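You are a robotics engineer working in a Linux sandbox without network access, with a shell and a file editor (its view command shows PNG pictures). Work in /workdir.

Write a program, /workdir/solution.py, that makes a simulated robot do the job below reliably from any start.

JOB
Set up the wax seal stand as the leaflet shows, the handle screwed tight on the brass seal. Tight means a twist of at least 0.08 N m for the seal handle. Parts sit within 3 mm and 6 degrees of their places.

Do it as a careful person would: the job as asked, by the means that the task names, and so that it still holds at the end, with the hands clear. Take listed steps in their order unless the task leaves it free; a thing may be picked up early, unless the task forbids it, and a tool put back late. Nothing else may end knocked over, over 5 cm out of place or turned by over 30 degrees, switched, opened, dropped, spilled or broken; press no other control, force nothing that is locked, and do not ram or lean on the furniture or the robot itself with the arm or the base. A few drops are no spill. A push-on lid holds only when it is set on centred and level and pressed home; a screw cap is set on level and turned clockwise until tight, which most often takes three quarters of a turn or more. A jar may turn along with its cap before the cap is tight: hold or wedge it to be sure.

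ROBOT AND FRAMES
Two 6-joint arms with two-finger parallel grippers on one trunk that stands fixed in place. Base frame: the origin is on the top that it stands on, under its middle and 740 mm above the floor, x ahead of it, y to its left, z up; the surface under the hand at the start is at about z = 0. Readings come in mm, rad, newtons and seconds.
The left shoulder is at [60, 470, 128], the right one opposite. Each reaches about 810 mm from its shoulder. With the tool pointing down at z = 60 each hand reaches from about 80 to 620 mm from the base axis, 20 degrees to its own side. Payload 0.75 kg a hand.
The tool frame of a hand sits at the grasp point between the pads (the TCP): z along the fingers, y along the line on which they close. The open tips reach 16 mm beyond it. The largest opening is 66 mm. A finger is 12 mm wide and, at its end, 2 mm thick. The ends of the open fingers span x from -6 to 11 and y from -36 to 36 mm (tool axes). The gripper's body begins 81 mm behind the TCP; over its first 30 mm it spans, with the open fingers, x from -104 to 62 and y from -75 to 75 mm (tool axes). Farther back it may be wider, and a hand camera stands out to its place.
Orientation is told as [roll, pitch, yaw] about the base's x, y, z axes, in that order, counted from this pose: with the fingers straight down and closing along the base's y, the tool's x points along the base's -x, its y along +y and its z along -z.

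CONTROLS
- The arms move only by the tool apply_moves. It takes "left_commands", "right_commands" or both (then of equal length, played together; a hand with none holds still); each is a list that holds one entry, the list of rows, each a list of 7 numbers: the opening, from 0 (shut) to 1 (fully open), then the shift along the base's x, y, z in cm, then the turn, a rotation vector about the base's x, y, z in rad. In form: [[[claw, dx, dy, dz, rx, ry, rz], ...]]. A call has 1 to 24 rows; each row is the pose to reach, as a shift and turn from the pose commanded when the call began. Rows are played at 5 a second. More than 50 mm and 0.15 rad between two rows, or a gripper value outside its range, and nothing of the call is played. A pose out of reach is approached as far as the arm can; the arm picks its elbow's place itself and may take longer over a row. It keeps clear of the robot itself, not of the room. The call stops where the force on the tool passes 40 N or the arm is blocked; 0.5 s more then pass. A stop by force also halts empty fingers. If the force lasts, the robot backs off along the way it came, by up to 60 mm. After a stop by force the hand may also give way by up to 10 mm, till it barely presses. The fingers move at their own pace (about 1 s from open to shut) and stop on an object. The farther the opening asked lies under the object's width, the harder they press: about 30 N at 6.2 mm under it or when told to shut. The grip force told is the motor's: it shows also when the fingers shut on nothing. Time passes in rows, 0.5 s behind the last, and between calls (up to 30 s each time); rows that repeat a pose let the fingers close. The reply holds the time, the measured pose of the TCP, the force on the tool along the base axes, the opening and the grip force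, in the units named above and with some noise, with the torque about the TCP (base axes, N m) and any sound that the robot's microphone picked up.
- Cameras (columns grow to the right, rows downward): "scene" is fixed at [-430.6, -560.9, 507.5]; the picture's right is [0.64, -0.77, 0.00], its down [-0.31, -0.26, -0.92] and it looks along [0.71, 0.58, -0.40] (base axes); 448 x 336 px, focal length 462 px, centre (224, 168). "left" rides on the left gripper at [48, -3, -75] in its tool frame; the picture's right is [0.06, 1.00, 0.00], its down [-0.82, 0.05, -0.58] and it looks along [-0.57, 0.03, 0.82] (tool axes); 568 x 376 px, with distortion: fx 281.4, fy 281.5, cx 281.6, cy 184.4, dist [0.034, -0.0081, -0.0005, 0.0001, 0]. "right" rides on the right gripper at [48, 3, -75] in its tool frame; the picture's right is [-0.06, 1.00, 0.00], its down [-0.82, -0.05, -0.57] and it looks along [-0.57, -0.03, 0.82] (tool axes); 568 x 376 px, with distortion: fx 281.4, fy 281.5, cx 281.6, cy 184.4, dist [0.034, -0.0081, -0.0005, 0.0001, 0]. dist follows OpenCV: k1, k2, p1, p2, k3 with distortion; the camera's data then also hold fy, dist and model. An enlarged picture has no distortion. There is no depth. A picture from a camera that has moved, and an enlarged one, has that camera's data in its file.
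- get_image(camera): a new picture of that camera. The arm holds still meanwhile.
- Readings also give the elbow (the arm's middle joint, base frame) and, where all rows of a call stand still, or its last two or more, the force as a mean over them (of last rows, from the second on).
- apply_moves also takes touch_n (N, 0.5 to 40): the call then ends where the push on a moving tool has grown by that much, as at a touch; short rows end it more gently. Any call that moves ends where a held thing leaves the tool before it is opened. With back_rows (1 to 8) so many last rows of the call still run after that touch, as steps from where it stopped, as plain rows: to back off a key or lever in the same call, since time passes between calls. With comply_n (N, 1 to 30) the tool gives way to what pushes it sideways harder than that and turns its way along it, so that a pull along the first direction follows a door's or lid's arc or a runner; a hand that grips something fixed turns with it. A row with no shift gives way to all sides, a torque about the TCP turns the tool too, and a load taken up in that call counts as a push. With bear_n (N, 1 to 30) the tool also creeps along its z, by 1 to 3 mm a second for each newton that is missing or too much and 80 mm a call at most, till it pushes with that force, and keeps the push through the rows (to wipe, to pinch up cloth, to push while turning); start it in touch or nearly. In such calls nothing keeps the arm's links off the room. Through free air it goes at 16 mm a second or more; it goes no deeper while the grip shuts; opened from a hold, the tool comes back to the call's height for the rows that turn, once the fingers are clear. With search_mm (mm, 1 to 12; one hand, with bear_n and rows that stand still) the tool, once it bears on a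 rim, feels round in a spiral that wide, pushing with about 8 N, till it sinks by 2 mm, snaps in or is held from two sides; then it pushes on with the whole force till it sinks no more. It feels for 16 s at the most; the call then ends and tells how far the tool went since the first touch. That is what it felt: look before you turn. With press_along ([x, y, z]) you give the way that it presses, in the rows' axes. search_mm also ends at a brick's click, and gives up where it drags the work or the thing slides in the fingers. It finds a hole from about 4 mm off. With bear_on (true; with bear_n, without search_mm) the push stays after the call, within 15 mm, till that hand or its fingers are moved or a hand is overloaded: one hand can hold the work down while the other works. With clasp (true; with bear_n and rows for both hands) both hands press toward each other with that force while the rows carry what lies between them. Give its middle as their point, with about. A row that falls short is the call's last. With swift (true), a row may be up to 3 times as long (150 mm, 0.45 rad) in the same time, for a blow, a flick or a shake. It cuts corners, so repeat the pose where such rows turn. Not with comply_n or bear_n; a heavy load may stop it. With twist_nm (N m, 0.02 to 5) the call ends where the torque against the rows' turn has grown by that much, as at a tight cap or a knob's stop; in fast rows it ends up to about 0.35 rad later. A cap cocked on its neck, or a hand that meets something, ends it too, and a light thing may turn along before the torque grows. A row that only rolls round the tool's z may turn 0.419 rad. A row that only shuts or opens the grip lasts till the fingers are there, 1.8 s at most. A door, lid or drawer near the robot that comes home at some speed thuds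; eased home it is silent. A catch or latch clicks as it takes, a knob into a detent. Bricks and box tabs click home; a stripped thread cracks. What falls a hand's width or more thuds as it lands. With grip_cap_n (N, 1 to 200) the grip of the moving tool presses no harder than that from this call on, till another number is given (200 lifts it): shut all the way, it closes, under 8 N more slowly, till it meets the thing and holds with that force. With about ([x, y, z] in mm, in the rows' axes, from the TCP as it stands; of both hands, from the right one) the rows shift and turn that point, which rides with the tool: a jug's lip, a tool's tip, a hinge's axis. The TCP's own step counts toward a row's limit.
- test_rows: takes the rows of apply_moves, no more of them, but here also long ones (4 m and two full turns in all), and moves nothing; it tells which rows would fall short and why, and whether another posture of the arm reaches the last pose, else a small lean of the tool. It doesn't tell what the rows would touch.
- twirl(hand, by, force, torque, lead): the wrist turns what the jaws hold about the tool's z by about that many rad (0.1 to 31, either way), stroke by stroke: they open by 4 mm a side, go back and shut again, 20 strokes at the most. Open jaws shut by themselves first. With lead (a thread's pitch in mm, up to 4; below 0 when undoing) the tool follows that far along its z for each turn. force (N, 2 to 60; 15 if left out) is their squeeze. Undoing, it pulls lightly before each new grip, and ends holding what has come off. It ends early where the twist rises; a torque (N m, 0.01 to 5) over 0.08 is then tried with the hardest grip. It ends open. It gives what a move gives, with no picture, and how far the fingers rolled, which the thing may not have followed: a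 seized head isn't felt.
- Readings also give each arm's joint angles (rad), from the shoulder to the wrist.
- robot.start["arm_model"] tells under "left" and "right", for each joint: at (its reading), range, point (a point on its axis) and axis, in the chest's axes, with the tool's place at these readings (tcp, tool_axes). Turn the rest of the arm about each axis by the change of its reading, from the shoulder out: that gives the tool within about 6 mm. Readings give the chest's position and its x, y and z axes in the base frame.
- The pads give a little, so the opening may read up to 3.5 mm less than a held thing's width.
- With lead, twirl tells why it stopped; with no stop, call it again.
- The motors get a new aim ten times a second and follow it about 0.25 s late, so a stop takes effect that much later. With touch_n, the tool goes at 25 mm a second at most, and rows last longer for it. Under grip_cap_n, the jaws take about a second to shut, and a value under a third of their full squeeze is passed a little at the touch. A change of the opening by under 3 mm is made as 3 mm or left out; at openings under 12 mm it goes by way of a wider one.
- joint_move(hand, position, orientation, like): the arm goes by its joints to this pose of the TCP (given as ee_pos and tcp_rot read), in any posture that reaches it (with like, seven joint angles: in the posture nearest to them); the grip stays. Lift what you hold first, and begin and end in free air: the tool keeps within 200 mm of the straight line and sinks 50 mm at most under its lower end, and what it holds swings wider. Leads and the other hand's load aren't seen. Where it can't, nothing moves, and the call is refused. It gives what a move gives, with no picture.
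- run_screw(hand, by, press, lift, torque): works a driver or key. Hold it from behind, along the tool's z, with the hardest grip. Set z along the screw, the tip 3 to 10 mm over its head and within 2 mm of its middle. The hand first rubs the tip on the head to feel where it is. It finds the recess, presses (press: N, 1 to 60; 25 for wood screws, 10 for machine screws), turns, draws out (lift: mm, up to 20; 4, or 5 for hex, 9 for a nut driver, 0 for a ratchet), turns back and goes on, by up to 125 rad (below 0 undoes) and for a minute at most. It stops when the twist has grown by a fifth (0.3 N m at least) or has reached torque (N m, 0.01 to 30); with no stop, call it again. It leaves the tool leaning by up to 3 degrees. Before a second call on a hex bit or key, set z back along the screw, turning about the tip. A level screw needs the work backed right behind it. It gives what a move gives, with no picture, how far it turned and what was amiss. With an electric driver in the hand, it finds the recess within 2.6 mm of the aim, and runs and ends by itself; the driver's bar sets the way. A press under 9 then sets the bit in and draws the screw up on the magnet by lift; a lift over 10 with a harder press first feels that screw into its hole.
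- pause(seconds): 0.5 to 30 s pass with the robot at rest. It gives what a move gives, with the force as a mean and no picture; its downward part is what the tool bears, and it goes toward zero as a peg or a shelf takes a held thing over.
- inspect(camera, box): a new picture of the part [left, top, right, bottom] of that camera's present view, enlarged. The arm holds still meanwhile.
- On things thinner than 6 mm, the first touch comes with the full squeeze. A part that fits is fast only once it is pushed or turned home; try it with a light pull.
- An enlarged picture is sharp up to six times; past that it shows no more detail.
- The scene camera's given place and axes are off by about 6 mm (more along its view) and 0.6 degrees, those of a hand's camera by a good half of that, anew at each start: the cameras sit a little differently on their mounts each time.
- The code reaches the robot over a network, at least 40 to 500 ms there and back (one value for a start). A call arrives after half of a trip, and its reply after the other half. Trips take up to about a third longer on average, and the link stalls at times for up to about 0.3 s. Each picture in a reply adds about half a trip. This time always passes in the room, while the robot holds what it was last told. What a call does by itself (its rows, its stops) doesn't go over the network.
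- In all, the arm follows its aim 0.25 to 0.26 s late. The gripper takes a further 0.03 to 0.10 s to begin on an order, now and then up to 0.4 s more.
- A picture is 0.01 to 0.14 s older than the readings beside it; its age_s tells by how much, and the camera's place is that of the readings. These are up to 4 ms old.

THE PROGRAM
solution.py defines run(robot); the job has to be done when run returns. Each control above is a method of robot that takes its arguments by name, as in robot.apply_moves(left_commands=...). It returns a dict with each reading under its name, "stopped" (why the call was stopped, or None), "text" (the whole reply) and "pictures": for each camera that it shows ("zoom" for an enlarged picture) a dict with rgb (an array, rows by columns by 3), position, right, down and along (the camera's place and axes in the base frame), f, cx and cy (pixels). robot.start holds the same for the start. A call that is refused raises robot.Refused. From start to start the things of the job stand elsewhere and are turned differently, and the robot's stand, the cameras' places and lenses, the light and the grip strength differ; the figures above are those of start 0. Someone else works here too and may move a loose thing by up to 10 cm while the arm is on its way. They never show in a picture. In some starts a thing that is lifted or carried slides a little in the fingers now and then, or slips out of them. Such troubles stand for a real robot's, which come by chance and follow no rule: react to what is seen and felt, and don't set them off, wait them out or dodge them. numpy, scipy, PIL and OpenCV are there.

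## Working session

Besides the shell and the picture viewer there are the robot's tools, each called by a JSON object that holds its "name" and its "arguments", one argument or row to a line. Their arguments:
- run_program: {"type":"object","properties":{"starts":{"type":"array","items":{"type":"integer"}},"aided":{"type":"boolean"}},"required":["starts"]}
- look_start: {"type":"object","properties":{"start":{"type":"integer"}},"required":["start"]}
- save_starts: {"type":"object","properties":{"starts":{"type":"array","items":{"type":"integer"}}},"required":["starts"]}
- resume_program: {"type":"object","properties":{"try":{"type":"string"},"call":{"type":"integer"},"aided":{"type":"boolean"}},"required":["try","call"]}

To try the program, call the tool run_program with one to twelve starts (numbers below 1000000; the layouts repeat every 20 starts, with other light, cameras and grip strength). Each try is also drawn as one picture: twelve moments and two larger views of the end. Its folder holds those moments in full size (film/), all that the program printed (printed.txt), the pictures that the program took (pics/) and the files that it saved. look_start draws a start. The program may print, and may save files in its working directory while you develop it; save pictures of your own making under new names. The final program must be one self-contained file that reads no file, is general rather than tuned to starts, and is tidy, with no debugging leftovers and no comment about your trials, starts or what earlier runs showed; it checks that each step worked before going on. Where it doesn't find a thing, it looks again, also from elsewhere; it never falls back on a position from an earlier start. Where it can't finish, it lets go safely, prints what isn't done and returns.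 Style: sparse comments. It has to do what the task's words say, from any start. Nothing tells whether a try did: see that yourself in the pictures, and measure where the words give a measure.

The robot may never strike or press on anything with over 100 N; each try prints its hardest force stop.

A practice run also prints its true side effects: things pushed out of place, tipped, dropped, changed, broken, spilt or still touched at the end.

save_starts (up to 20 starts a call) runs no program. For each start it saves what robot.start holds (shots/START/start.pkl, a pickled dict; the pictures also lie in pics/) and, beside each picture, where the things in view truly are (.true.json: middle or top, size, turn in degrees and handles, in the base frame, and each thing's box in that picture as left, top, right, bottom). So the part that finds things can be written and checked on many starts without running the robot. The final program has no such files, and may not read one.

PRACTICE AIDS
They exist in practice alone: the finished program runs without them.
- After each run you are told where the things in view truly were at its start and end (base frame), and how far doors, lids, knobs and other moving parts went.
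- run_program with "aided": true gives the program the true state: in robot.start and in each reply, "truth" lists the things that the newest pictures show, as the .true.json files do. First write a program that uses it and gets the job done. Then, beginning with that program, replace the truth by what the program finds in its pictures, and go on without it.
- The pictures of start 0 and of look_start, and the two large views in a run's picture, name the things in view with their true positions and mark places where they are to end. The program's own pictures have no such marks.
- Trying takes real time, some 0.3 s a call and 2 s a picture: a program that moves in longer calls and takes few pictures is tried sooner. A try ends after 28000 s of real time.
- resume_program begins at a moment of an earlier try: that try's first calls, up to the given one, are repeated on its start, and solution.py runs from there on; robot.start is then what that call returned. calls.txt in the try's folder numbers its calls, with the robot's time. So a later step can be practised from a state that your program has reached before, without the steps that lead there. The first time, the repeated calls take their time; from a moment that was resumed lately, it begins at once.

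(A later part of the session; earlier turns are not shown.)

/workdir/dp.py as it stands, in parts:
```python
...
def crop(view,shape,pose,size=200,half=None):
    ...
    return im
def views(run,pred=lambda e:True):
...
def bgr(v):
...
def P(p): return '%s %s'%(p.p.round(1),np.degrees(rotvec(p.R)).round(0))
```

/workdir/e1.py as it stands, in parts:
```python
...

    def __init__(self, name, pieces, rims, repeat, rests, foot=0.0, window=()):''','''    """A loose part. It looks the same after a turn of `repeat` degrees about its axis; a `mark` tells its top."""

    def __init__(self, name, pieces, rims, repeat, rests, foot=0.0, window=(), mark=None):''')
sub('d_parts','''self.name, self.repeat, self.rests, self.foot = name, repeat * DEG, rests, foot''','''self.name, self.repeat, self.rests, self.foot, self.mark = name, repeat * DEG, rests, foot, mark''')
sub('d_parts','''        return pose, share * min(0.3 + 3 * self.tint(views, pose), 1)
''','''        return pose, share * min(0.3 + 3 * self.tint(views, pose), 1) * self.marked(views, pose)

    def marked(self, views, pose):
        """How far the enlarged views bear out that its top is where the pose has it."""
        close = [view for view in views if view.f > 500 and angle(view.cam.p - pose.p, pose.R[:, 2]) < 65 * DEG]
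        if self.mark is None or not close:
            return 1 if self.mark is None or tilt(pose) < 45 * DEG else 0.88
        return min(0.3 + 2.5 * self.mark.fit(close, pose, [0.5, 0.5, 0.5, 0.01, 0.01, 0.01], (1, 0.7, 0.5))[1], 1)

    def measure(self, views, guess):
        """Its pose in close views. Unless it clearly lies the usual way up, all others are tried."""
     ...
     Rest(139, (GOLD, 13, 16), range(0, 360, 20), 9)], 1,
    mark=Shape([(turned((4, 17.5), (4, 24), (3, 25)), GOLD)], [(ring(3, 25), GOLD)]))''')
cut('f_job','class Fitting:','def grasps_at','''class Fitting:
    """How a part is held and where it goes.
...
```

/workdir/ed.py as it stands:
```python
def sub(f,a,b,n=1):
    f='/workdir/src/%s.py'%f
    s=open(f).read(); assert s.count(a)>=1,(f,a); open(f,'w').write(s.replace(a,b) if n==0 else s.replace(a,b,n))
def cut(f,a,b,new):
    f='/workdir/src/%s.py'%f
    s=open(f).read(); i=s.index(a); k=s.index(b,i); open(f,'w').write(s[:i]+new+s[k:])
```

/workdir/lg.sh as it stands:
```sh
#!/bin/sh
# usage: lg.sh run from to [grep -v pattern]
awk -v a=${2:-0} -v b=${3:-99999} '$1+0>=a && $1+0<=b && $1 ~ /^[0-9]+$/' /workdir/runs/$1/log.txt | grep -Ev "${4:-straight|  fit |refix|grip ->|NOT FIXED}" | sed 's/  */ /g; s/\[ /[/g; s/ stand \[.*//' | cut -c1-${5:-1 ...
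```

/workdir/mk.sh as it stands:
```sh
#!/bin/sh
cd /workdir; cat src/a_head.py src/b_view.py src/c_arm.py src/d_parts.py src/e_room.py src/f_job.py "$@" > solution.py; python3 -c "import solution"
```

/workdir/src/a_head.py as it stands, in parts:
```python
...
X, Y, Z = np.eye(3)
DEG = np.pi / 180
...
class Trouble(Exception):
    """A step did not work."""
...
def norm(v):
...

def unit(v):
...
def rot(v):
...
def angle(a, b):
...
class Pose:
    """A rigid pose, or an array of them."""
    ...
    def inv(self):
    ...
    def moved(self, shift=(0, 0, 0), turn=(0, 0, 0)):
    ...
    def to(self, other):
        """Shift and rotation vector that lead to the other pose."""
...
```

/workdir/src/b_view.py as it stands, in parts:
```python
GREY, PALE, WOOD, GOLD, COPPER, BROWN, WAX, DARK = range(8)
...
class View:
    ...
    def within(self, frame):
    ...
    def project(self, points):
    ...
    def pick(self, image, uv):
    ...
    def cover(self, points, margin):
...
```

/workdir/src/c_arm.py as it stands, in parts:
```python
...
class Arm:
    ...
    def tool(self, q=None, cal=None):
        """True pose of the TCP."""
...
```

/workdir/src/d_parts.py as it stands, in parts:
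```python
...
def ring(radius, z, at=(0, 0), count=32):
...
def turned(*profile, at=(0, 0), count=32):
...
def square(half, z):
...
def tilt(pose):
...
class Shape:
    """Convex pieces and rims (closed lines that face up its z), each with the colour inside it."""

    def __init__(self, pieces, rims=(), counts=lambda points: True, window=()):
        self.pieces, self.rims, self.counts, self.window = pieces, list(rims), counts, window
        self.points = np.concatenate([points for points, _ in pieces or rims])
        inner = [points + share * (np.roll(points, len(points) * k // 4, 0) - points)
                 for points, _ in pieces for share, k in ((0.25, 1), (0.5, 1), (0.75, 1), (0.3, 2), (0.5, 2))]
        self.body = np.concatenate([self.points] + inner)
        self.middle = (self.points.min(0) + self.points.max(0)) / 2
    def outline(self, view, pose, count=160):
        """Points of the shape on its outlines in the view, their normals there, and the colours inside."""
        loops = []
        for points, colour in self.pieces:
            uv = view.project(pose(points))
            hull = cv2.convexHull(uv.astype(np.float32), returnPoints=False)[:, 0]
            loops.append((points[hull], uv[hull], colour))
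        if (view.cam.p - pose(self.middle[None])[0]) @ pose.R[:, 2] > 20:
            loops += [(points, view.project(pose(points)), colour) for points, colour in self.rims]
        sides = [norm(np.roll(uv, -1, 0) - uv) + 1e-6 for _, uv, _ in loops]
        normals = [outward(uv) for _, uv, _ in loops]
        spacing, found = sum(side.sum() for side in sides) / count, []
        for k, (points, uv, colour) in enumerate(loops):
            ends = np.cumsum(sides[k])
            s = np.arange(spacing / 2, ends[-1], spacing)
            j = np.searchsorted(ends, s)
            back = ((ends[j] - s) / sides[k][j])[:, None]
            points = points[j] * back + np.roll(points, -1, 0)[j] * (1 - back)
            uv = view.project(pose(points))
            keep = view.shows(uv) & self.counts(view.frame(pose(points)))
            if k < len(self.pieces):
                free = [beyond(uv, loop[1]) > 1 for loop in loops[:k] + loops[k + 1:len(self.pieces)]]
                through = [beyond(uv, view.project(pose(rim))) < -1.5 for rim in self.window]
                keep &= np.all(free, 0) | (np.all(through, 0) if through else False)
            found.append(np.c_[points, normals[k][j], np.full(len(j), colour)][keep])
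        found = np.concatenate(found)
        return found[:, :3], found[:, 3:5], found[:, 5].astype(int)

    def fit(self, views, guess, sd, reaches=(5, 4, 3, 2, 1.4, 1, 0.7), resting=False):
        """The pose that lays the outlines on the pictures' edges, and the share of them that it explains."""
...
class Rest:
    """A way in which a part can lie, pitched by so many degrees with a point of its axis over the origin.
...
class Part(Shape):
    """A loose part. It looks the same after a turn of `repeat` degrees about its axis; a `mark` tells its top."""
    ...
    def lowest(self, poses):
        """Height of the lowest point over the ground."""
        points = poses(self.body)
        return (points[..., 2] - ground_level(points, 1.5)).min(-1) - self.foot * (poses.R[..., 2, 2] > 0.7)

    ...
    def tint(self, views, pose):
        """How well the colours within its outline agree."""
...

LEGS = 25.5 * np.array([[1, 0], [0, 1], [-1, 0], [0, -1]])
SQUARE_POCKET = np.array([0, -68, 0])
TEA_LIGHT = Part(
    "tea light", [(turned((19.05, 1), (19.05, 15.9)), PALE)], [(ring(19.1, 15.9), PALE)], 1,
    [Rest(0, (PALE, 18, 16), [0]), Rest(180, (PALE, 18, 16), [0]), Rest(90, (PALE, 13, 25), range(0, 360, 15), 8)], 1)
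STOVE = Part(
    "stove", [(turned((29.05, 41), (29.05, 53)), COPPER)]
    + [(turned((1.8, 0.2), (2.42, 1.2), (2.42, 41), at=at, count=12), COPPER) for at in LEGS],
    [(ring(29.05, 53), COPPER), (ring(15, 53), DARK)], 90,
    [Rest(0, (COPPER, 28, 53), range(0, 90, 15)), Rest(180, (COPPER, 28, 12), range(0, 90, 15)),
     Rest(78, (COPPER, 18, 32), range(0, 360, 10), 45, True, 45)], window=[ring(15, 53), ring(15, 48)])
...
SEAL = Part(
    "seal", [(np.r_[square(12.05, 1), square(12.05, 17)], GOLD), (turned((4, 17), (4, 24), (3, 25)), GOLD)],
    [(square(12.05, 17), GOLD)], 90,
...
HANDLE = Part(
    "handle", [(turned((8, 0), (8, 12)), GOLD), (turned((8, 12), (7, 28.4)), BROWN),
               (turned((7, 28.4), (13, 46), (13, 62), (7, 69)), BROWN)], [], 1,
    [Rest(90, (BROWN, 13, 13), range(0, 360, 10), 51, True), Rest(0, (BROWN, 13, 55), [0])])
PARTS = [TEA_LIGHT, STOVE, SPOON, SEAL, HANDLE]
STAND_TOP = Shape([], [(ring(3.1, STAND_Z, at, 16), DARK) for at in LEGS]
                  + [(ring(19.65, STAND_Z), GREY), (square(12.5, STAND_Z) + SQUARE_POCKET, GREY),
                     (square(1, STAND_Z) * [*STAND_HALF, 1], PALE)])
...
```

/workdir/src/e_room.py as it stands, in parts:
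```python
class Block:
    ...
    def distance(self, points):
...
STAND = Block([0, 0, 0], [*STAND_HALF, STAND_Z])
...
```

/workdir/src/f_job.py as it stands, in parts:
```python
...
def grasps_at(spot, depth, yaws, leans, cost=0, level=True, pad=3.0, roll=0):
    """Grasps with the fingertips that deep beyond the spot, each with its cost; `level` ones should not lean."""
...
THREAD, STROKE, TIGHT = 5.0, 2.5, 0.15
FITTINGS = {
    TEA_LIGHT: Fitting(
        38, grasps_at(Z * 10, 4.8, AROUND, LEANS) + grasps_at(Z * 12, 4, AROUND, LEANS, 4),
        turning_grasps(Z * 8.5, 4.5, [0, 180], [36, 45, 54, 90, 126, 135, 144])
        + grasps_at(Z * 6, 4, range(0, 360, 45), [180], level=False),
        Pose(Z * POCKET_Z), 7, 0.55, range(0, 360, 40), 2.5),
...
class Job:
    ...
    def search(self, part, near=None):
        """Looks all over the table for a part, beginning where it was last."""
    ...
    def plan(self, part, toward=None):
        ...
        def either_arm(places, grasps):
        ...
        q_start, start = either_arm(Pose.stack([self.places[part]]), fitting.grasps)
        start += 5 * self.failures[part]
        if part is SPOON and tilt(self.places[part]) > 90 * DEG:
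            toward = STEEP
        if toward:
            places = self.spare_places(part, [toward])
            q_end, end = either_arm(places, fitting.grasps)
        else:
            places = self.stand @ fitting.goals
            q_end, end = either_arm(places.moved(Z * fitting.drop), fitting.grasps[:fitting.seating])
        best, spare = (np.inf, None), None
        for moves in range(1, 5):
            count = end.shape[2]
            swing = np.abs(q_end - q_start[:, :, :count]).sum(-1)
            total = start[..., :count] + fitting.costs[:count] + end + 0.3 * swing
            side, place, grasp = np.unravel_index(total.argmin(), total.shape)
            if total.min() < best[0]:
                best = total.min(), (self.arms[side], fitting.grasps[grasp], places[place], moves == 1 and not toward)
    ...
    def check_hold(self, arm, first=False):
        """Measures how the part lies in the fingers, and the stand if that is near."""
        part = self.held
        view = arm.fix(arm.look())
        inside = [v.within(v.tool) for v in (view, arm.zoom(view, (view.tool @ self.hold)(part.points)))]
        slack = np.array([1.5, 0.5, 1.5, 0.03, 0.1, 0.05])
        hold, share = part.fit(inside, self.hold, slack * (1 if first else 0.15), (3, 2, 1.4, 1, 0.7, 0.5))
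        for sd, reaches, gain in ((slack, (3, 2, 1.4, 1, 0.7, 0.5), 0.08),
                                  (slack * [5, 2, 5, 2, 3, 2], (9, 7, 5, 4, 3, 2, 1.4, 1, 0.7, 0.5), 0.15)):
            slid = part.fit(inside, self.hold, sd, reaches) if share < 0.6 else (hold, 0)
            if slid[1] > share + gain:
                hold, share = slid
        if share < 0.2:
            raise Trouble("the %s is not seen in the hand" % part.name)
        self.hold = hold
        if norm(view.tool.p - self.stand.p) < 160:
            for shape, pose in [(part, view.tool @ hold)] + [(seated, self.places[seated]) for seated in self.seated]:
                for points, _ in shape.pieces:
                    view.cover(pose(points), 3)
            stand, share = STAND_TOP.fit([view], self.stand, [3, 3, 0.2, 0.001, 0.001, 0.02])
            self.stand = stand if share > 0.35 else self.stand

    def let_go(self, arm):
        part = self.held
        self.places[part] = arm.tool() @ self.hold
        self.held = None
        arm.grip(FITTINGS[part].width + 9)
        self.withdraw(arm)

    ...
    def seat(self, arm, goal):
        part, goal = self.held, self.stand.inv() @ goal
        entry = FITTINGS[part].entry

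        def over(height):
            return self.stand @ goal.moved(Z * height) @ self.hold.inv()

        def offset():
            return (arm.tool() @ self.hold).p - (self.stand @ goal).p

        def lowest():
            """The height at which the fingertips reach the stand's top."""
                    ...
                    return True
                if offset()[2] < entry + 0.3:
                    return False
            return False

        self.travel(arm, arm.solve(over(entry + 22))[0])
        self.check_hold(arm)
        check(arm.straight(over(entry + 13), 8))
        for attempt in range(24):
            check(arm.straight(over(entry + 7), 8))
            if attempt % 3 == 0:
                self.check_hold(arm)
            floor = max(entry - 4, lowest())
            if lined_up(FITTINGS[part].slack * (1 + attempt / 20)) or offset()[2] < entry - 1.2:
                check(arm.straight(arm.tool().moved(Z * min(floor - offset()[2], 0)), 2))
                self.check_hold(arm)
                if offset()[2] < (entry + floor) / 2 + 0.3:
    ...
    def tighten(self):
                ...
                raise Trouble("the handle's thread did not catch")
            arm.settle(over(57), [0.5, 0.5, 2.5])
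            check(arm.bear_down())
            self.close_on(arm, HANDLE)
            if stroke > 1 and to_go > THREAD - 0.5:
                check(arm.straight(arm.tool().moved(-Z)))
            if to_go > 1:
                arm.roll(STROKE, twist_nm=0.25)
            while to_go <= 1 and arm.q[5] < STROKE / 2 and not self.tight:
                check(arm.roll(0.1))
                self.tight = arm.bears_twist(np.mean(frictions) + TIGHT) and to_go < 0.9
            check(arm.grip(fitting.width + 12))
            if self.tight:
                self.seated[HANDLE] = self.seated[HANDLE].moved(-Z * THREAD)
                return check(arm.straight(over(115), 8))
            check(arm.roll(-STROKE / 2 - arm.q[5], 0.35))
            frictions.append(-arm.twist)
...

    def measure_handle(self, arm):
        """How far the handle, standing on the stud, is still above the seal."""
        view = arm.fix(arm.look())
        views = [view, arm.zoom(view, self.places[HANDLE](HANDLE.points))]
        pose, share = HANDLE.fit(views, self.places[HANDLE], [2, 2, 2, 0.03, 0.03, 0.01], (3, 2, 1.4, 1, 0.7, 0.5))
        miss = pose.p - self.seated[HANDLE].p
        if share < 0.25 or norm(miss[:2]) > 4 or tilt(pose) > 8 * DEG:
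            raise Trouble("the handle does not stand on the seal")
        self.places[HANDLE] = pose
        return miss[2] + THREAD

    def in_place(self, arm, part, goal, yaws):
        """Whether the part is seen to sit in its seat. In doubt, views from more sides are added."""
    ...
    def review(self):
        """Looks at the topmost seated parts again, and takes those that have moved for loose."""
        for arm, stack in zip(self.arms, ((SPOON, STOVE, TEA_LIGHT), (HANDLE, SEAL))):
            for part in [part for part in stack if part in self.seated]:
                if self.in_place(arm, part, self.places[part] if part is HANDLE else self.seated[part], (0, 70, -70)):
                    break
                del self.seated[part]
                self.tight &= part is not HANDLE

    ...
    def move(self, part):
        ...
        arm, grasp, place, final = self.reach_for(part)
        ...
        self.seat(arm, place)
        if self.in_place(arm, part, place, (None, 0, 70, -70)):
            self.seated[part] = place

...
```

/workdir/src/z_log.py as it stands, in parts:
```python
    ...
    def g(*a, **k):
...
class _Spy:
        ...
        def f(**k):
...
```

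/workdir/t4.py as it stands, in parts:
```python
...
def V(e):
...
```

```bash
cd /workdir && python3 - <<'E'
from dp import *
ims=[]
for run,c in (('027_start75',158),('027_start75',234),('026_start52',100),('026_start52',160)):
    vs=views(run,lambda e:c-9<=e['call']<=c and e['held'])[-2:]
    part=STOVE if run.endswith('75') else TEA_LIGHT
    for v in vs:
        pose=v.tool@v.hold; im=cv2.resize(bgr(v),None,fx=1.5,fy=1.5)
        for u in v.project(pose(part.outline(v,pose,200)[0])): cv2.circle(im,tuple(((u+.5)*1.5).astype(int)),1,(0,255,0),-1)
        for u in v.project(STAND_TOP.outline(v,Pose([.25,.1,0]),600)[0]): cv2.circle(im,tuple(((u+.5)*1.5).astype(int)),1,(0,0,255),-1)
        ims.append(im)
cv2.imwrite('v/a.png',np.vstack([np.hstack(ims[:2]),np.hstack(ims[4:6])]))
E
```

```text
Traceback (most recent call last):
  File "<stdin>", line 11, in <module>
ValueError: all the input array dimensions except for the concatenation axis must match exactly, but along dimension 0, the array at index 0 has size 564 and the array at index 1 has size 566
```

View /workdir/v/a.png

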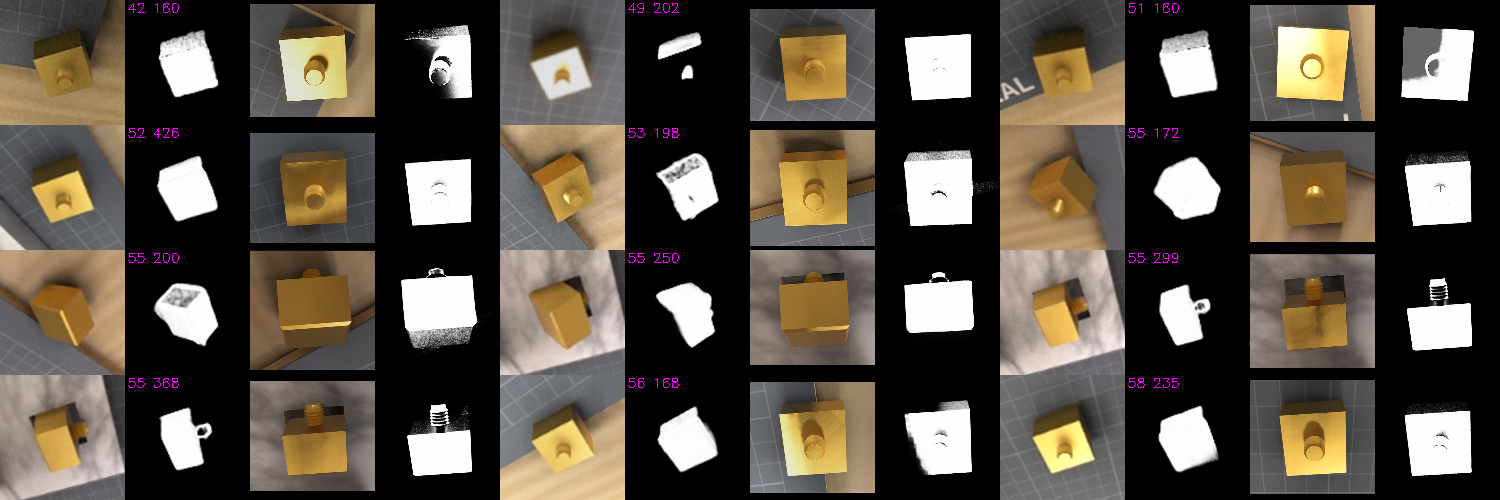

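```bash
cd /workdir && cat > ov.py <<'E'
from dp import *
import sys
ims=[]
for a in sys.argv[1:]:
    run,c=a.split(':'); c=int(c)
    vs=views(run,lambda e:c-9<=e['call']<=c and e['held'])[-2:]
    part={p.name:p for p in PARTS}[vs[0].e['held']]
    for v in vs:
        pose=v.tool@v.hold; im=cv2.resize(bgr(v),None,fx=1.5,fy=1.5)
        for u in v.project(pose(part.outline(v,pose,200)[0])): cv2.circle(im,tuple(((u+.5)*1.5).astype(int)),1,(0,255,0),-1)
        for u in v.project(STAND_TOP.outline(v,Pose([.25,.1,0]),600)[0]): cv2.circle(im,tuple(((u+.5)*1.5).astype(int)),1,(0,0,255),-1)
        ims.append(im[:560,:848])
cv2.imwrite('v/a.png',np.vstack([np.hstack(ims[i:i+2]) for i in range(0,len(ims),2)]))
E
python3 ov.py 027_start75:158 026_start52:100
```

```text
Traceback (most recent call last):
  File "/workdir/ov.py", line 7, in <module>
    part={p.name:p for p in PARTS}[vs[0].e['held']]
                                   ~~^^^
IndexError: list index out of range
```

View /workdir/v/a.png

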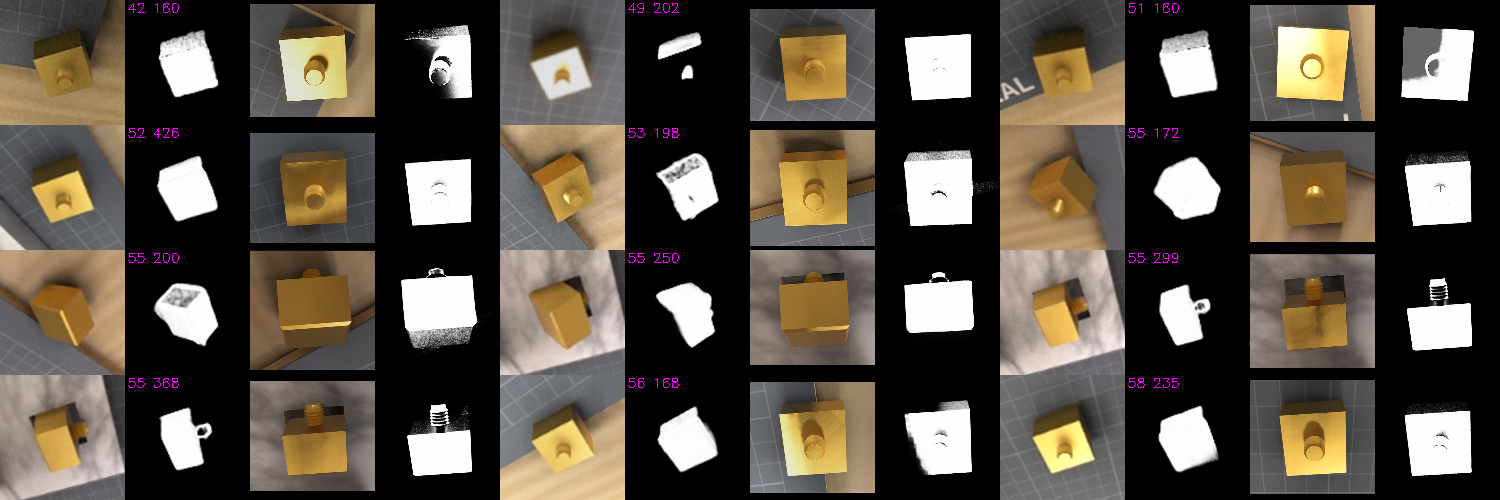

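```bash
cd /workdir && ./lg.sh 026_start52 40 140 | cut -c1-100 | head -20; sed -i 's/c-9<=/c-25<=/' ov.py; python3 ov.py 027_start75:158 026_start52:100
```

```text
 40 check_hold -> tea light part [99.99 163.15 19.91] [0.7 0.4 -0.8]
 40 seat left 
 44 check_hold -> tea light part [-1.47 -0.39 51.4 ] [-0.8 0.3 -40.2]
 48 check_hold -> tea light part [1.24 1.66 35.99] [0.5 -0.1 -39.8]
 66 check_hold -> tea light part [-4.23 -0.16 36.74] [-1.5 18.1 -38.8]
 86 check_hold -> tea light part [0.48 -0.43 36.94] [0.1 -0.1 -40. ]
 106 check_hold -> tea light part [1.02 -0.12 34.47] [-0. -0.3 -40. ]
 113 check_hold -> tea light part [0.44 0.13 29.42] [-0.7 0.1 -40.4]
 121 check_hold -> tea light part [0.04 0.41 29.64] [0.1 -0.3 -39.9]
 128 check_hold -> tea light part [-0.12 0.06 29.68] [-0.6 0.4 -40. ]
 132 check_hold -> tea light part [-0.24 -1.29 38.31] [-0.1 0.3 -40.3]
 139 check_hold -> tea light part [1.27 -0.68 29.55] [-0.7 -0.7 -40.3]
```

View /workdir/v/a.png

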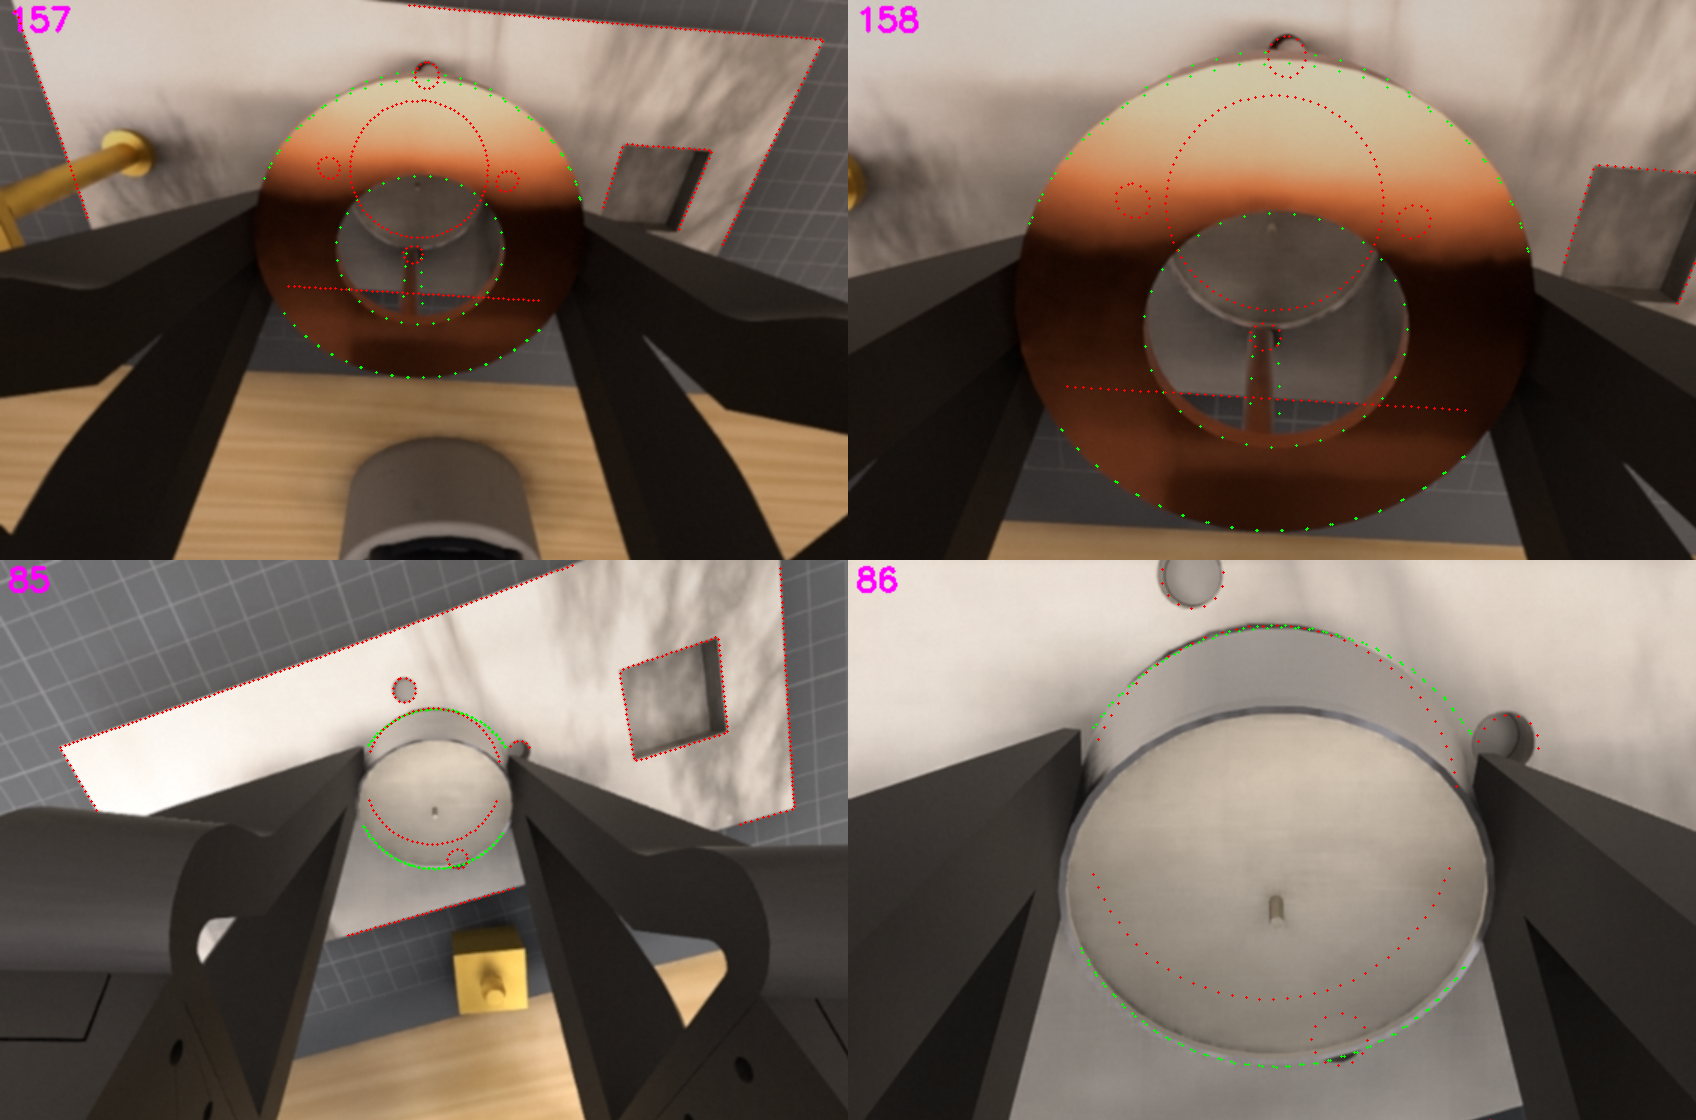

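```bash
cd /workdir && cat > t5.py <<'E'
from dp import *
import glob,re
vs=views('026_start52',lambda e:84<=e['call']<=86 and e['held'])[-2:]
v=vs[1]; pose=v.tool@v.hold; print(P(pose),(v.cam.p-pose(TEA_LIGHT.middle[None])[0])@pose.R[:,2],TEA_LIGHT.rims[0][0][:2],np.unique(TEA_LIGHT.outline(v,pose)[0][:,2].round(),return_counts=True))
for d in sorted(glob.glob('runs/02[678]_*')):
    vs=views(d[5:],lambda e:e['held']=='stove'); out=[]
    for a,b in list(zip(vs[::2],vs[1::2]))[1:7]:
        ins=[x.within(x.tool) for x in (a,b)]
        h,s=STOVE.fit(ins,a.hold,np.array([1.5,.5,1.5,.03,.1,.05])*[.15,.15,.15,.15,.15,1],(3,2,1.4,1,.7,.5))
        h0,s0=STOVE.fit(ins,a.hold,np.array([1.5,.5,1.5,.03,.1,.05])*.15,(3,2,1.4,1,.7,.5))
        out.append('%.1f(%+.0f)'%(np.degrees(h0.to(h)[5]),100*(s-s0)))
    print(d[5:],len(vs)//2,' '.join(out))
E
python3 t5.py
```

```text
[ 0.6 -0.4 37. ] [  0.  -0. -40.] 105.42167426449053 [[19.1   0.   15.9 ]
 [18.73  3.73 15.9 ]] (array([ 1.,  5., 11., 16.]), array([ 9,  1,  1, 97]))
026_start42 4 -0.1(-0) -0.4(+0) -0.0(+1)
026_start46 4 -0.1(-0) 0.0(+0) 0.0(-0)
026_start49 6 0.2(-0) -0.3(+0) -0.4(-0) 0.4(+0) -0.7(+1)
026_start50 4 -0.2(-0) -0.4(-0) -0.1(-0)
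026_start51 4 -0.1(+1) -0.3(-0) -0.1(+0)
026_start52 4 0.1(+0) 0.1(-0) -0.5(+1)
026_start53 6 -0.0(-0) 0.0(+0) 0.0(-0) -0.0(-0) -0.0(-0)
026_start54 4 -0.1(-0) -0.5(+0) -0.5(-1)
026_start55 4 -0.2(-1) -0.2(-0) 0.2(+0)
026_start56 4 -0.9(-0) -0.7(-1) -0.2(+0)
026_start57 0 
026_start58 4 -2.7(+4) -0.4(+1) -0.3(+0)
027_start60 5 0.0(+0) -0.2(-1) -0.1(-0) -0.1(-0)
027_start61 4 -0.1(+0) 0.1(-0) 0.2(-0)
027_start62 4 -0.0(-0) -0.2(-0) -0.1(+0)
027_start63 9 0.2(+0) -0.1(+0) -0.3(+0) -0.1(+0) -0.2(-0) -0.3(-1)
027_start64 5 -0.3(+0) -0.8(-1) -0.8(-0) -0.6(+0)
027_start65 6 0.5(-1) -0.5(+2) -0.2(+1) -0.2(-0) 0.1(-0)
027_start67 4 -0.2(+0) -0.1(+0) -0.1(+1)
027_start68 4 -0.0(+0) -0.1(-0) -0.1(+0)
027_start72 4 0.5(+1) -0.1(+0) 0.2(-0)
027_start75 29 2.2(+5) 2.0(+4) 2.1(+3) 1.3(+1) 1.2(+2) 1.5(+0)
027_start77 4 -0.3(+0) -0.3(+1) -0.2(+1)
027_start79 4 0.0(-0) -0.0(+0) 0.2(-0)
028_start13 54 -0.1(+0) -0.0(+0) 0.2(+0) 0.1(+0) 0.1(+0) -0.0(+0)
028_start2 12 0.1(+1) 0.1(+0) 1.1(+2) 0.0(+0) 2.0(+10) -0.0(+0)
028_start3 4 0.0(+0) -0.0(+0) -0.0(-0)
028_start4 2 -0.0(+0)
```

```bash
cd /workdir && python3 - <<'E'
import glob,re
for f in sorted(glob.glob('runs/02[78]_*/log.txt')):
    out=[];z=None
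    for l in open(f,errors='ignore'):
        m=re.search(r'bear_down -> \[(.*?)\]',l)
        if m: out.append([float(m[1].split()[2])])
        m=re.search(r'roll -> z ([\d.]+)',l)
        if m and out: out[-1].append(float(m[1]))
    print(f[5:16],' '.join('%.0f%+.1f'%(s[0],max(s[1:],key=lambda z:abs(z-s[0]))-s[0]) for s in out if len(s)>1))
E
./lg.sh 027_start77 385 480 'NOT FIXED|straight|grip|fit' | cut -c1-110 | tail -50
```

```text
027_start60 101-1.1 102-1.3 101-0.8 100-0.3 100-0.2 100-0.6 99+0.2 99+0.3 99-0.5 98-0.4
027_start61 101-0.6 100-0.9 101-1.6 99-0.9 98-0.2 99-0.4 100-0.6 98-1.1 96+0.9 96-0.3
027_start62 101-1.2 102-1.8 101-0.2 100-0.2 100-0.1 99+0.0 101-1.0 100-0.7 98-1.6 96-0.3
027_start63 100-0.7 100-0.3 100-0.4 99-0.3 100+0.2 100-0.2 100+0.1 98-1.6 98-0.8 98-0.4
027_start64 100-0.9 99-1.1 98-1.0 102-1.7 100-0.9 99-0.3 99-0.1 99-0.3 99-0.5 99-0.4
027_start65 100-0.9 99-0.5 99+0.2 100-0.3 99-0.7 99-0.5 99-0.8 99-0.6 98-0.8 97-0.2
027_start67 101-1.2 100-0.3 99-0.4 99-0.5 100-0.9 99-0.7 98-0.4 98-0.8 98-0.7 97-0.6
027_start68 102-1.1 101-0.9 100-0.6 99+0.2 100-0.6 98-0.4 97-0.8 99-1.0 98-0.6 95-0.4
027_start72 101-0.8 101-0.9 100-0.6 99-1.1 100-0.5 100-1.1 98-1.1 98-0.7 99-1.2 97+0.3
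027_start75 101-0.6 101-0.6 100-0.9 99+0.3 99-0.4 99+0.2 99-2.4 97-0.7 98-1.2 96-0.5
027_start77 101-0.1 102-0.3 101-1.6 100-0.9 99+0.6 99-0.6 98+0.1 98-1.1 98-0.9 95-0.5
027_start79 102-1.1 101-0.5 101-0.3 101-1.2 100-1.5 99-0.4 98-0.0 98-0.4 98-0.6 99-0.9
028_start13 102-0.8 102-0.9 99-0.3 99+0.4 100-1.2 99-1.3 100+0.1 100-0.5 100-0.7 99-0.9 97-0.1
028_start2/ 101-1.4 100-0.2 100-0.4 99-0.2 99-0.2 100-0.5 99-0.8 98-0.4 98-0.8 97-0.4
028_start3/ 100-1.2 100-0.8 102-0.8 101-0.7 99+0.2 99-0.8 99-1.5 98-0.6 98-0.9 99-0.5
028_start4/ 
 414 roll -> z 97.5 twist 0.09 q5 -0.65
 415 roll -> z 97.5 twist -0.03 q5 -0.55
 416 roll -> z 97.5 twist 0.00 q5 -0.45
 417 roll -> z 97.4 twist 0.05 q5 -0.35
 418 roll -> z 97.5 twist 0.00 q5 -0.24
 419 roll -> z 97.5 twist 0.08 q5 -0.15
 420 roll -> z 97.4 twist 0.04 q5 -0.04
 421 roll -> z 97.4 twist 0.10 q5 0.05
 422 roll -> z 97.4 twist 0.02 q5 0.15
 423 roll -> z 97.4 twist 0.03 q5 0.26
 424 roll -> z 97.4 twist 0.00 q5 0.35
 425 roll -> z 97.4 twist 0.02 q5 0.45
 426 roll -> z 97.2 twist 0.07 q5 0.55
 427 roll -> z 97.2 twist 0.04 q5 0.65
 428 roll -> z 97.2 twist 0.08 q5 0.75
 429 roll -> z 97.0 twist 0.05 q5 0.86
 430 roll -> z 97.0 twist 0.13 q5 0.95
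 430 bears_twist -> False least 0.213 twist 0.13 q5 0.95
 431 roll -> z 97.0 twist 0.11 q5 1.04
 432 roll -> z 97.0 twist 0.08 q5 1.15
 433 roll -> z 96.9 twist 0.07 q5 1.25
 434 roll -> z 96.9 twist 0.08 q5 1.35
 436 roll -> z 96.7 twist -0.05 q5 -1.24
 438 measure_handle -> 0.44 [0.25 -67.86 40.37] [-0.1 -0.3 0.1] tool [1.36 -68.7 96.65]
 443 bear_down -> [0.06 -69.2 95.34] F [2. 6. 4.1]
 445 roll -> z 95.2 twist 0.03 q5 -1.14
 446 roll -> z 95.2 twist 0.00 q5 -1.04
 447 roll -> z 95.2 twist 0.05 q5 -0.94
 448 roll -> z 95.2 twist 0.05 q5 -0.84
 449 roll -> z 95.0 twist 0.09 q5 -0.74
 450 roll -> z 95.0 twist 0.08 q5 -0.64
 451 roll -> z 95.0 twist 0.06 q5 -0.54
 452 roll -> z 95.0 twist 0.04 q5 -0.44
 453 roll -> z 95.1 twist 0.07 q5 -0.35
 454 roll -> z 95.0 twist 0.05 q5 -0.24
 455 roll -> z 95.0 twist 0.03 q5 -0.14
 456 roll -> z 94.9 twist 0.06 q5 -0.05
 457 roll -> z 94.9 twist 0.09 q5 0.05
 458 roll -> z 94.9 twist 0.02 q5 0.16
 459 roll -> z 94.9 twist 0.13 q5 0.24
 459 bears_twist -> False least 0.212 twist 0.13 q5 0.24
 460 roll -> z 94.8 twist 0.11 q5 0.36
 461 roll -> z 94.9 twist 0.21 q5 0.45
 461 bears_twist -> False least 0.212 twist 0.21 q5 0.45
 462 roll -> z 95.0 twist 0.25 q5 0.54
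 463 bears_twist -> False least 0.212 twist 0.15 q5 0.54
 464 roll -> z 95.1 twist 0.35 q5 0.64
 467 bears_twist -> True least 0.212 twist 0.33 q5 0.64
 469 review 
 475 in_place -> True spoon miss [-0.15 0.46 1.02 -0.29 -0.41 -0.8 ]
```

```bash
cd /workdir && cp -r src old/src5 && python3 - <<'E'
from ed import *
sub('d_parts','''        if (view.cam.p - pose(self.middle[None])[0]) @ pose.R[:, 2] > 20:
            loops += [(points, view.project(pose(points)), colour) for points, colour in self.rims]
''','''        height = (view.cam.p - pose(self.middle[None])[0]) @ pose.R[:, 2]
        loops += [(points, view.project(pose(points)), colour) for points, colour in self.rims
                  if (height > 20 if points[0, 2] >= self.middle[2] else height < -20)]
''')
sub('d_parts','(closed lines that face up its z)','(closed lines on its top or bottom)')
sub('d_parts','''    """A loose part. It looks the same after a turn of `repeat` degrees about its axis; a `mark` tells its top."""

    def __init__(self, name, pieces, rims, repeat, rests, foot=0.0, window=(), mark=None):
        super().__init__(pieces, rims, lambda points: STAND.distance(points) > 0.3, window)
        self.name, self.repeat, self.rests, self.foot, self.mark = name, repeat * DEG, rests, foot, mark
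''','''    """A loose part. It looks the same after a turn of `repeat` degrees about its axis; a `mark` tells its top."""

    def __init__(self, name, pieces, rims, repeat, rests, window=(), mark=None):
        super().__init__(pieces, rims, lambda points: STAND.distance(points) > 0.3, window)
        self.name, self.repeat, self.rests, self.mark = name, repeat * DEG, rests, mark
''')
sub('d_parts',''' - self.foot * (poses.R[..., 2, 2] > 0.7)''','')
cut('d_parts','''        close = [view for view in views if view.f > 500''','''    def measure''','''        if self.mark is None:
            return 1
        verdicts = [self.mark(view, pose) for view in views if view.f > 500]
        return max([verdict for verdict in verdicts if verdict is not None], default=1 if tilt(pose) < 45 * DEG else 0.88)

''')
sub('d_parts','''LEGS = 25.5''','''def wick_mark(view, pose):
    """The wick shows as a dot on the tea light's top, and there is none on its bottom."""
    side = unit(view.cam.p - pose(Z[None] * 8)[0]) @ pose.R[:, 2]
    if abs(side) < 0.2:
        return None
    face = pose if side > 0 else pose @ Pose(Z * 16, rot(X * np.pi))
    scale, shade = view.f / norm(view.cam.p - pose.p), np.log(view.rgb.mean(2) + 10)
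    dots = np.abs(cv2.GaussianBlur(shade, (0, 0), 0.35 * scale) - cv2.GaussianBlur(shade, (0, 0), 0.9 * scale))
    inner = view.pick(dots, view.project(face(turned(*[(r / 2, z) for r in range(1, 6) for z in (15, 17)]))))
    outer = view.pick(dots, view.project(face(turned(*[(r, 15) for r in range(6, 13)]))))
    if inner.max() > 4 * np.percentile(outer, 90) + 0.012:
        return 1 if side > 0 else 0.3
    return 0.3 if side > 0 else 0.88


def stud_mark(view, pose):
    if angle(view.cam.p - pose.p, pose.R[:, 2]) > 65 * DEG:
        return None
    return min(0.3 + 2.5 * STUD.fit([view], pose, [0.5] * 3 + [0.01] * 3, (1, 0.7, 0.5))[1], 1)


STUD = Shape([(turned((4, 17.5), (4, 24), (3, 25)), GOLD)], [(ring(3, 25), GOLD)])
LEGS = 25.5''')
cut('d_parts','''    "tea light", [(turned''','''STOVE = Part(''','''    "tea light", [(turned((18.05, 0), (19.05, 1), (19.05, 15.9)), PALE)],
    [(ring(19.1, 15.9), PALE), (ring(18.05, 0), PALE)], 1,
    [Rest(0, (PALE, 18, 16), [0]), Rest(180, (PALE, 18, 16), [0]), Rest(90, (PALE, 13, 25), range(0, 360, 15), 8)],
    mark=wick_mark)
''')
sub('d_parts','np.r_[square(12.05, 1), square(12.05, 17)]','np.r_[square(11, 0), square(12.05, 1), square(12.05, 17)]')
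sub('d_parts',''' 9)], 1,
    mark=Shape([(turned((4, 17.5), (4, 24), (3, 25)), GOLD)], [(ring(3, 25), GOLD)]))''',''' 9)], mark=stud_mark)''')

cut('f_job','''        hold, share = part.fit(inside, self.hold, slack * (1 if''','''    def let_go''','''        firm = slack if first else slack * [0.15, 0.15, 0.15, 0.15, 0.15, 0.7]
        hold, share = part.fit(inside, self.hold, firm, (3, 2, 1.4, 1, 0.7, 0.5))
        for sd, reaches, gain in ((slack, (3, 2, 1.4, 1, 0.7, 0.5), 0.08),
                                  (slack * [5, 2, 5, 2, 3, 2], (9, 7, 5, 4, 3, 2, 1.4, 1, 0.7, 0.5), 0.15)):
            score = share * part.marked(inside, hold)
            if score < 0.6:
                slid = part.fit(inside, self.hold, sd, reaches)
                hold, share = slid if slid[1] * part.marked(inside, slid[0]) > score + gain else (hold, share)
        if share < 0.2:
            raise Trouble("the %s is not seen in the hand" % part.name)
        self.hold = hold
        if norm(view.tool.p - self.stand.p) < 160:
            self.measure_stand(view)

    def measure_stand(self, view):
        """Checks whether the stand has slid on the mat."""
        covering = [(part, self.places[part]) for part in self.seated] + [(self.held, view.tool @ self.hold)]
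        for part, pose in covering:
            for points, _ in part.pieces:
                view.cover(pose(points), 3)
        home = STAND_TOP.fit([view], Pose(), [0.4, 0.4, 0.01, 0.001, 0.001, 0.005], (2, 1.4, 1, 0.7))
        slid = STAND_TOP.fit([view], self.stand, [3, 3, 0.01, 0.001, 0.001, 0.02])
        stand, share = slid if slid[1] > home[1] + 0.06 else home
        if share > 0.35:
            self.stand = stand

''')
sub('f_job','''        + grasps_at(Z * 6, 4, range(0, 360, 45), [180], level=False),''','''        + grasps_at(Z * 4, 4, range(0, 360, 45), [180], level=False),''')
sub('f_job','''        for attempt in range(24):''','''        for attempt in range(15):''')
sub('f_job','''            while to_go <= 1 and arm.q[5] < STROKE / 2 and not self.tight:''','''            ceiling = arm.tool().p[2] + 1.5
            while to_go <= 1 and arm.q[5] < STROKE / 2 and arm.tool().p[2] < ceiling and not self.tight:''')
# goals in the stand's frame
sub('f_job','''            places = self.stand @ fitting.goals
            q_end, end = either_arm(places.moved(Z * fitting.drop), fitting.grasps[:fitting.seating])''','''            places = fitting.goals
            q_end, end = either_arm(self.stand @ places.moved(Z * fitting.drop), fitting.grasps[:fitting.seating])''')
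sub('f_job','''        part, goal = self.held, self.stand.inv() @ goal
        entry = FITTINGS[part].entry
''','''        """Lowers the held part to its goal on the stand, and lets it go once it is seen to be in."""
        part, entry = self.held, FITTINGS[self.held].entry
''')
sub('f_job','''        miss = pose.p - self.seated[HANDLE].p
''','''        miss = (self.stand.inv() @ pose).p - self.seated[HANDLE].p
''')
sub('f_job','''                if self.in_place(arm, part, self.places[part] if part is HANDLE else self.seated[part], (0, 70, -70)):
''','''                goal = self.places[part] if part is HANDLE else self.stand @ self.seated[part]
                if self.in_place(arm, part, goal, (0, 70, -70)):
''')
sub('f_job','''        if self.in_place(arm, part, place, (None, 0, 70, -70)):''','''        if self.in_place(arm, part, self.stand @ place, (None, 0, 70, -70)):''')
E
./mk.sh src/z_log.py; grep -n "foot" src/[a-f]_*.py
cat > t6.py <<'E'
from t4 import *
import sys,time
sel=[c for c in cases if c[2]=='m'][int(sys.argv[1])::2]
for run,c,k,es,p,R in sel:
    vs=[V(e) for e in es]; g=Pose(p,R); t=time.time()
    if run.startswith('0284') or (run=='028_start4' and c>255): continue
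    pose,s=TEA_LIGHT.measure(vs,g)
    print('%s %d: %d->%d %.2f d%.1f'%(run[:3]+run[9:],c,np.degrees(tilt(g)),np.degrees(tilt(pose)),s,norm(pose(Z[None]*8)-g(Z[None]*8))[0]),('%+.0f'%(pose.R[0,2]) if 80<np.degrees(tilt(pose))<100 else ''),end=' | ',flush=True)
E
(python3 t6.py 0 > /tmp/a0 2>&1 & python3 t6.py 1 > /tmp/a1 2>&1; wait; cat /tmp/a0; echo; cat /tmp/a1)
```

```text
02642 31: 0->0 0.69 d0.0  | 02649 40: 0->0 0.71 d0.0  | 02651 35: 0->0 0.66 d0.0  | 02652 242: 0->0 0.69 d0.0  | 02654 31: 0->0 0.70 d0.0  | 02656 40: 0->0 0.75 d0.0  | 02760 35: 0->0 0.67 d0.0  | 02762 33: 0->0 0.71 d0.0  | 02764 40: 0->0 0.65 d0.0  | 02767 33: 0->0 0.67 d0.0  | 02772 39: 0->0 0.75 d0.0  | 02777 43: 22->21 0.82 d0.3  | 02779 37: 0->0 0.75 d0.0  | 02779 95: 16->16 0.47 d0.1  | 02813 77: 90->90 0.38 d0.2 +0 | 02813 89: 90->90 0.41 d0.1 +0 | 02813 101: 90->90 0.40 d0.1 +0 | 02813 171: 89->90 0.41 d1.2 +0 | 02813 684: 24->24 0.57 d0.1  | 02813 769: 15->15 0.41 d0.1  | 02813 784: 170->18 0.50 d0.5  | 02813 801: 20->19 0.57 d0.7  | 0282 207: 0->0 0.75 d0.0  | 0283 135: 89->89 0.34 d0.8 -1 | 0283 152: 90->89 0.33 d1.1 -1 | 0283 169: 89->89 0.37 d0.8 -1 | 0283 186: 90->90 0.38 d1.0 -1 | 0283 201: 90->90 0.42 d0.8 -1 | 0283 239: 90->90 0.38 d0.2 +1 | 0283 279: 90->90 0.55 d0.7 -1 | 0283 318: 90->90 0.42 d0.1 +1 | 0283 360: 89->90 0.33 d0.3 -1 | 0283 398: 90->90 0.29 d1.5 +1 | 0283 437: 90->90 0.37 d0.3 -1 | 0283 474: 90->89 0.28 d2.3 +1 | 0283 517: 3->179 0.38 d3.8  | 0283 576: 14->168 0.33 d1.0  | 0283 593: 166->169 0.42 d1.2  | 0283 611: 179->168 0.39 d3.8  | 0284 75: 0->0 0.67 d0.0  | 0284 153: 3->179 0.49 d1.9  | 
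02646 35: 0->0 0.75 d0.0  | 02650 30: 0->0 0.53 d0.0  | 02652 31: 0->0 0.73 d0.0  | 02653 34: 0->0 0.71 d0.0  | 02655 45: 0->0 0.67 d0.0  | 02658 98: 0->0 0.74 d0.0  | 02761 37: 0->0 0.67 d0.0  | 02763 33: 0->0 0.72 d0.0  | 02765 43: 0->0 0.86 d0.0  | 02768 34: 0->0 0.70 d0.0  | 02775 34: 0->0 0.59 d0.0  | 02777 76: 0->0 0.77 d0.0  | 02779 86: 17->17 0.55 d0.1  | 02813 44: 0->0 0.83 d0.0  | 02813 83: 73->89 0.39 d5.1 +0 | 02813 95: 72->89 0.39 d5.2 +0 | 02813 107: 72->89 0.40 d5.4 +0 | 02813 179: 89->90 0.59 d0.4 +0 | 02813 693: 23->23 0.54 d0.2  | 02813 776: 125->18 0.62 d2.7  | 02813 793: 163->17 0.65 d1.1  | 0282 198: 0->177 0.20 d5.4  | 0283 34: 0->0 0.55 d0.0  | 0283 143: 89->89 0.29 d0.8 -1 | 0283 161: 89->90 0.34 d0.3 -1 | 0283 177: 90->90 0.36 d0.3 -1 | 0283 194: 89->90 0.37 d0.3 -1 | 0283 232: 90->90 0.28 d2.5 +1 | 0283 272: 89->89 0.39 d3.5 -1 | 0283 310: 90->90 0.30 d2.1 +1 | 0283 348: 89->90 0.32 d0.4 -1 | 0283 368: 90->90 0.54 d0.7 -1 | 0283 406: 90->90 0.40 d0.2 +1 | 0283 444: 90->90 0.58 d0.7 -1 | 0283 486: 90->89 0.42 d1.5 +1 | 0283 525: 0->179 0.41 d2.6  | 0283 584: 171->169 0.43 d0.9  | 0283 602: 171->166 0.39 d1.4  | 0283 619: 14->164 0.23 d2.6  | 0284 104: 90->90 0.41 d0.1 +1 | 0284 251: 1->179 0.36 d2.2  | 
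```

```bash
cd /workdir && cat > t7.py <<'E'
from t4 import *
ims=[]
for run,c,k,es,p,R in cases:
    if (run,c) not in [('028_start3',x) for x in (135,143,152,232,310,398,474,517,619)]+[('028_start13',77),('028_start2',198),('028_start4',251)]: continue
    vs=[V(e) for e in es]; g=Pose(p,R); pose,s=TEA_LIGHT.measure(vs,g)
    print(run,c,'%.2f'%s,'raw',[round(TEA_LIGHT.fit([v],pose,[.01]*3+[.0001]*3,(.7,))[1],2) for v in vs],'tint %.2f'%TEA_LIGHT.tint(vs,pose))
    ims.append(np.vstack([crop(v,TEA_LIGHT,pose,140) for v in vs]))
cv2.imwrite('v/a.png',np.hstack(ims))
E
python3 t7.py
```

```text
028_start13 77 0.38 raw [np.float64(0.41), np.float64(0.33), np.float64(0.44)] tint 0.71
028_start2 198 0.20 raw [np.float64(0.64), np.float64(0.06), np.float64(0.08)] tint 0.46
028_start3 135 0.34 raw [np.float64(0.34), np.float64(0.38), np.float64(0.46)] tint 0.49
028_start3 143 0.29 raw [np.float64(0.29), np.float64(0.34), np.float64(0.44)] tint 0.15
028_start3 152 0.33 raw [np.float64(0.36), np.float64(0.48), np.float64(0.55)] tint 0.19
028_start3 232 0.28 raw [np.float64(0.38), np.float64(0.44), np.float64(0.5)] tint 0.16
028_start3 310 0.30 raw [np.float64(0.43), np.float64(0.43), np.float64(0.5)] tint 0.17
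028_start3 398 0.29 raw [np.float64(0.43), np.float64(0.41), np.float64(0.49)] tint 0.16
028_start3 474 0.28 raw [np.float64(0.41), np.float64(0.43), np.float64(0.49)] tint 0.16
028_start3 517 0.38 raw [np.float64(0.4), np.float64(0.38), np.float64(0.54)] tint 0.75
028_start3 619 0.23 raw [np.float64(0.21), np.float64(0.31), np.float64(0.35)] tint 0.29
028_start4 251 0.36 raw [np.float64(0.43), np.float64(0.43), np.float64(0.36)] tint 0.54
```

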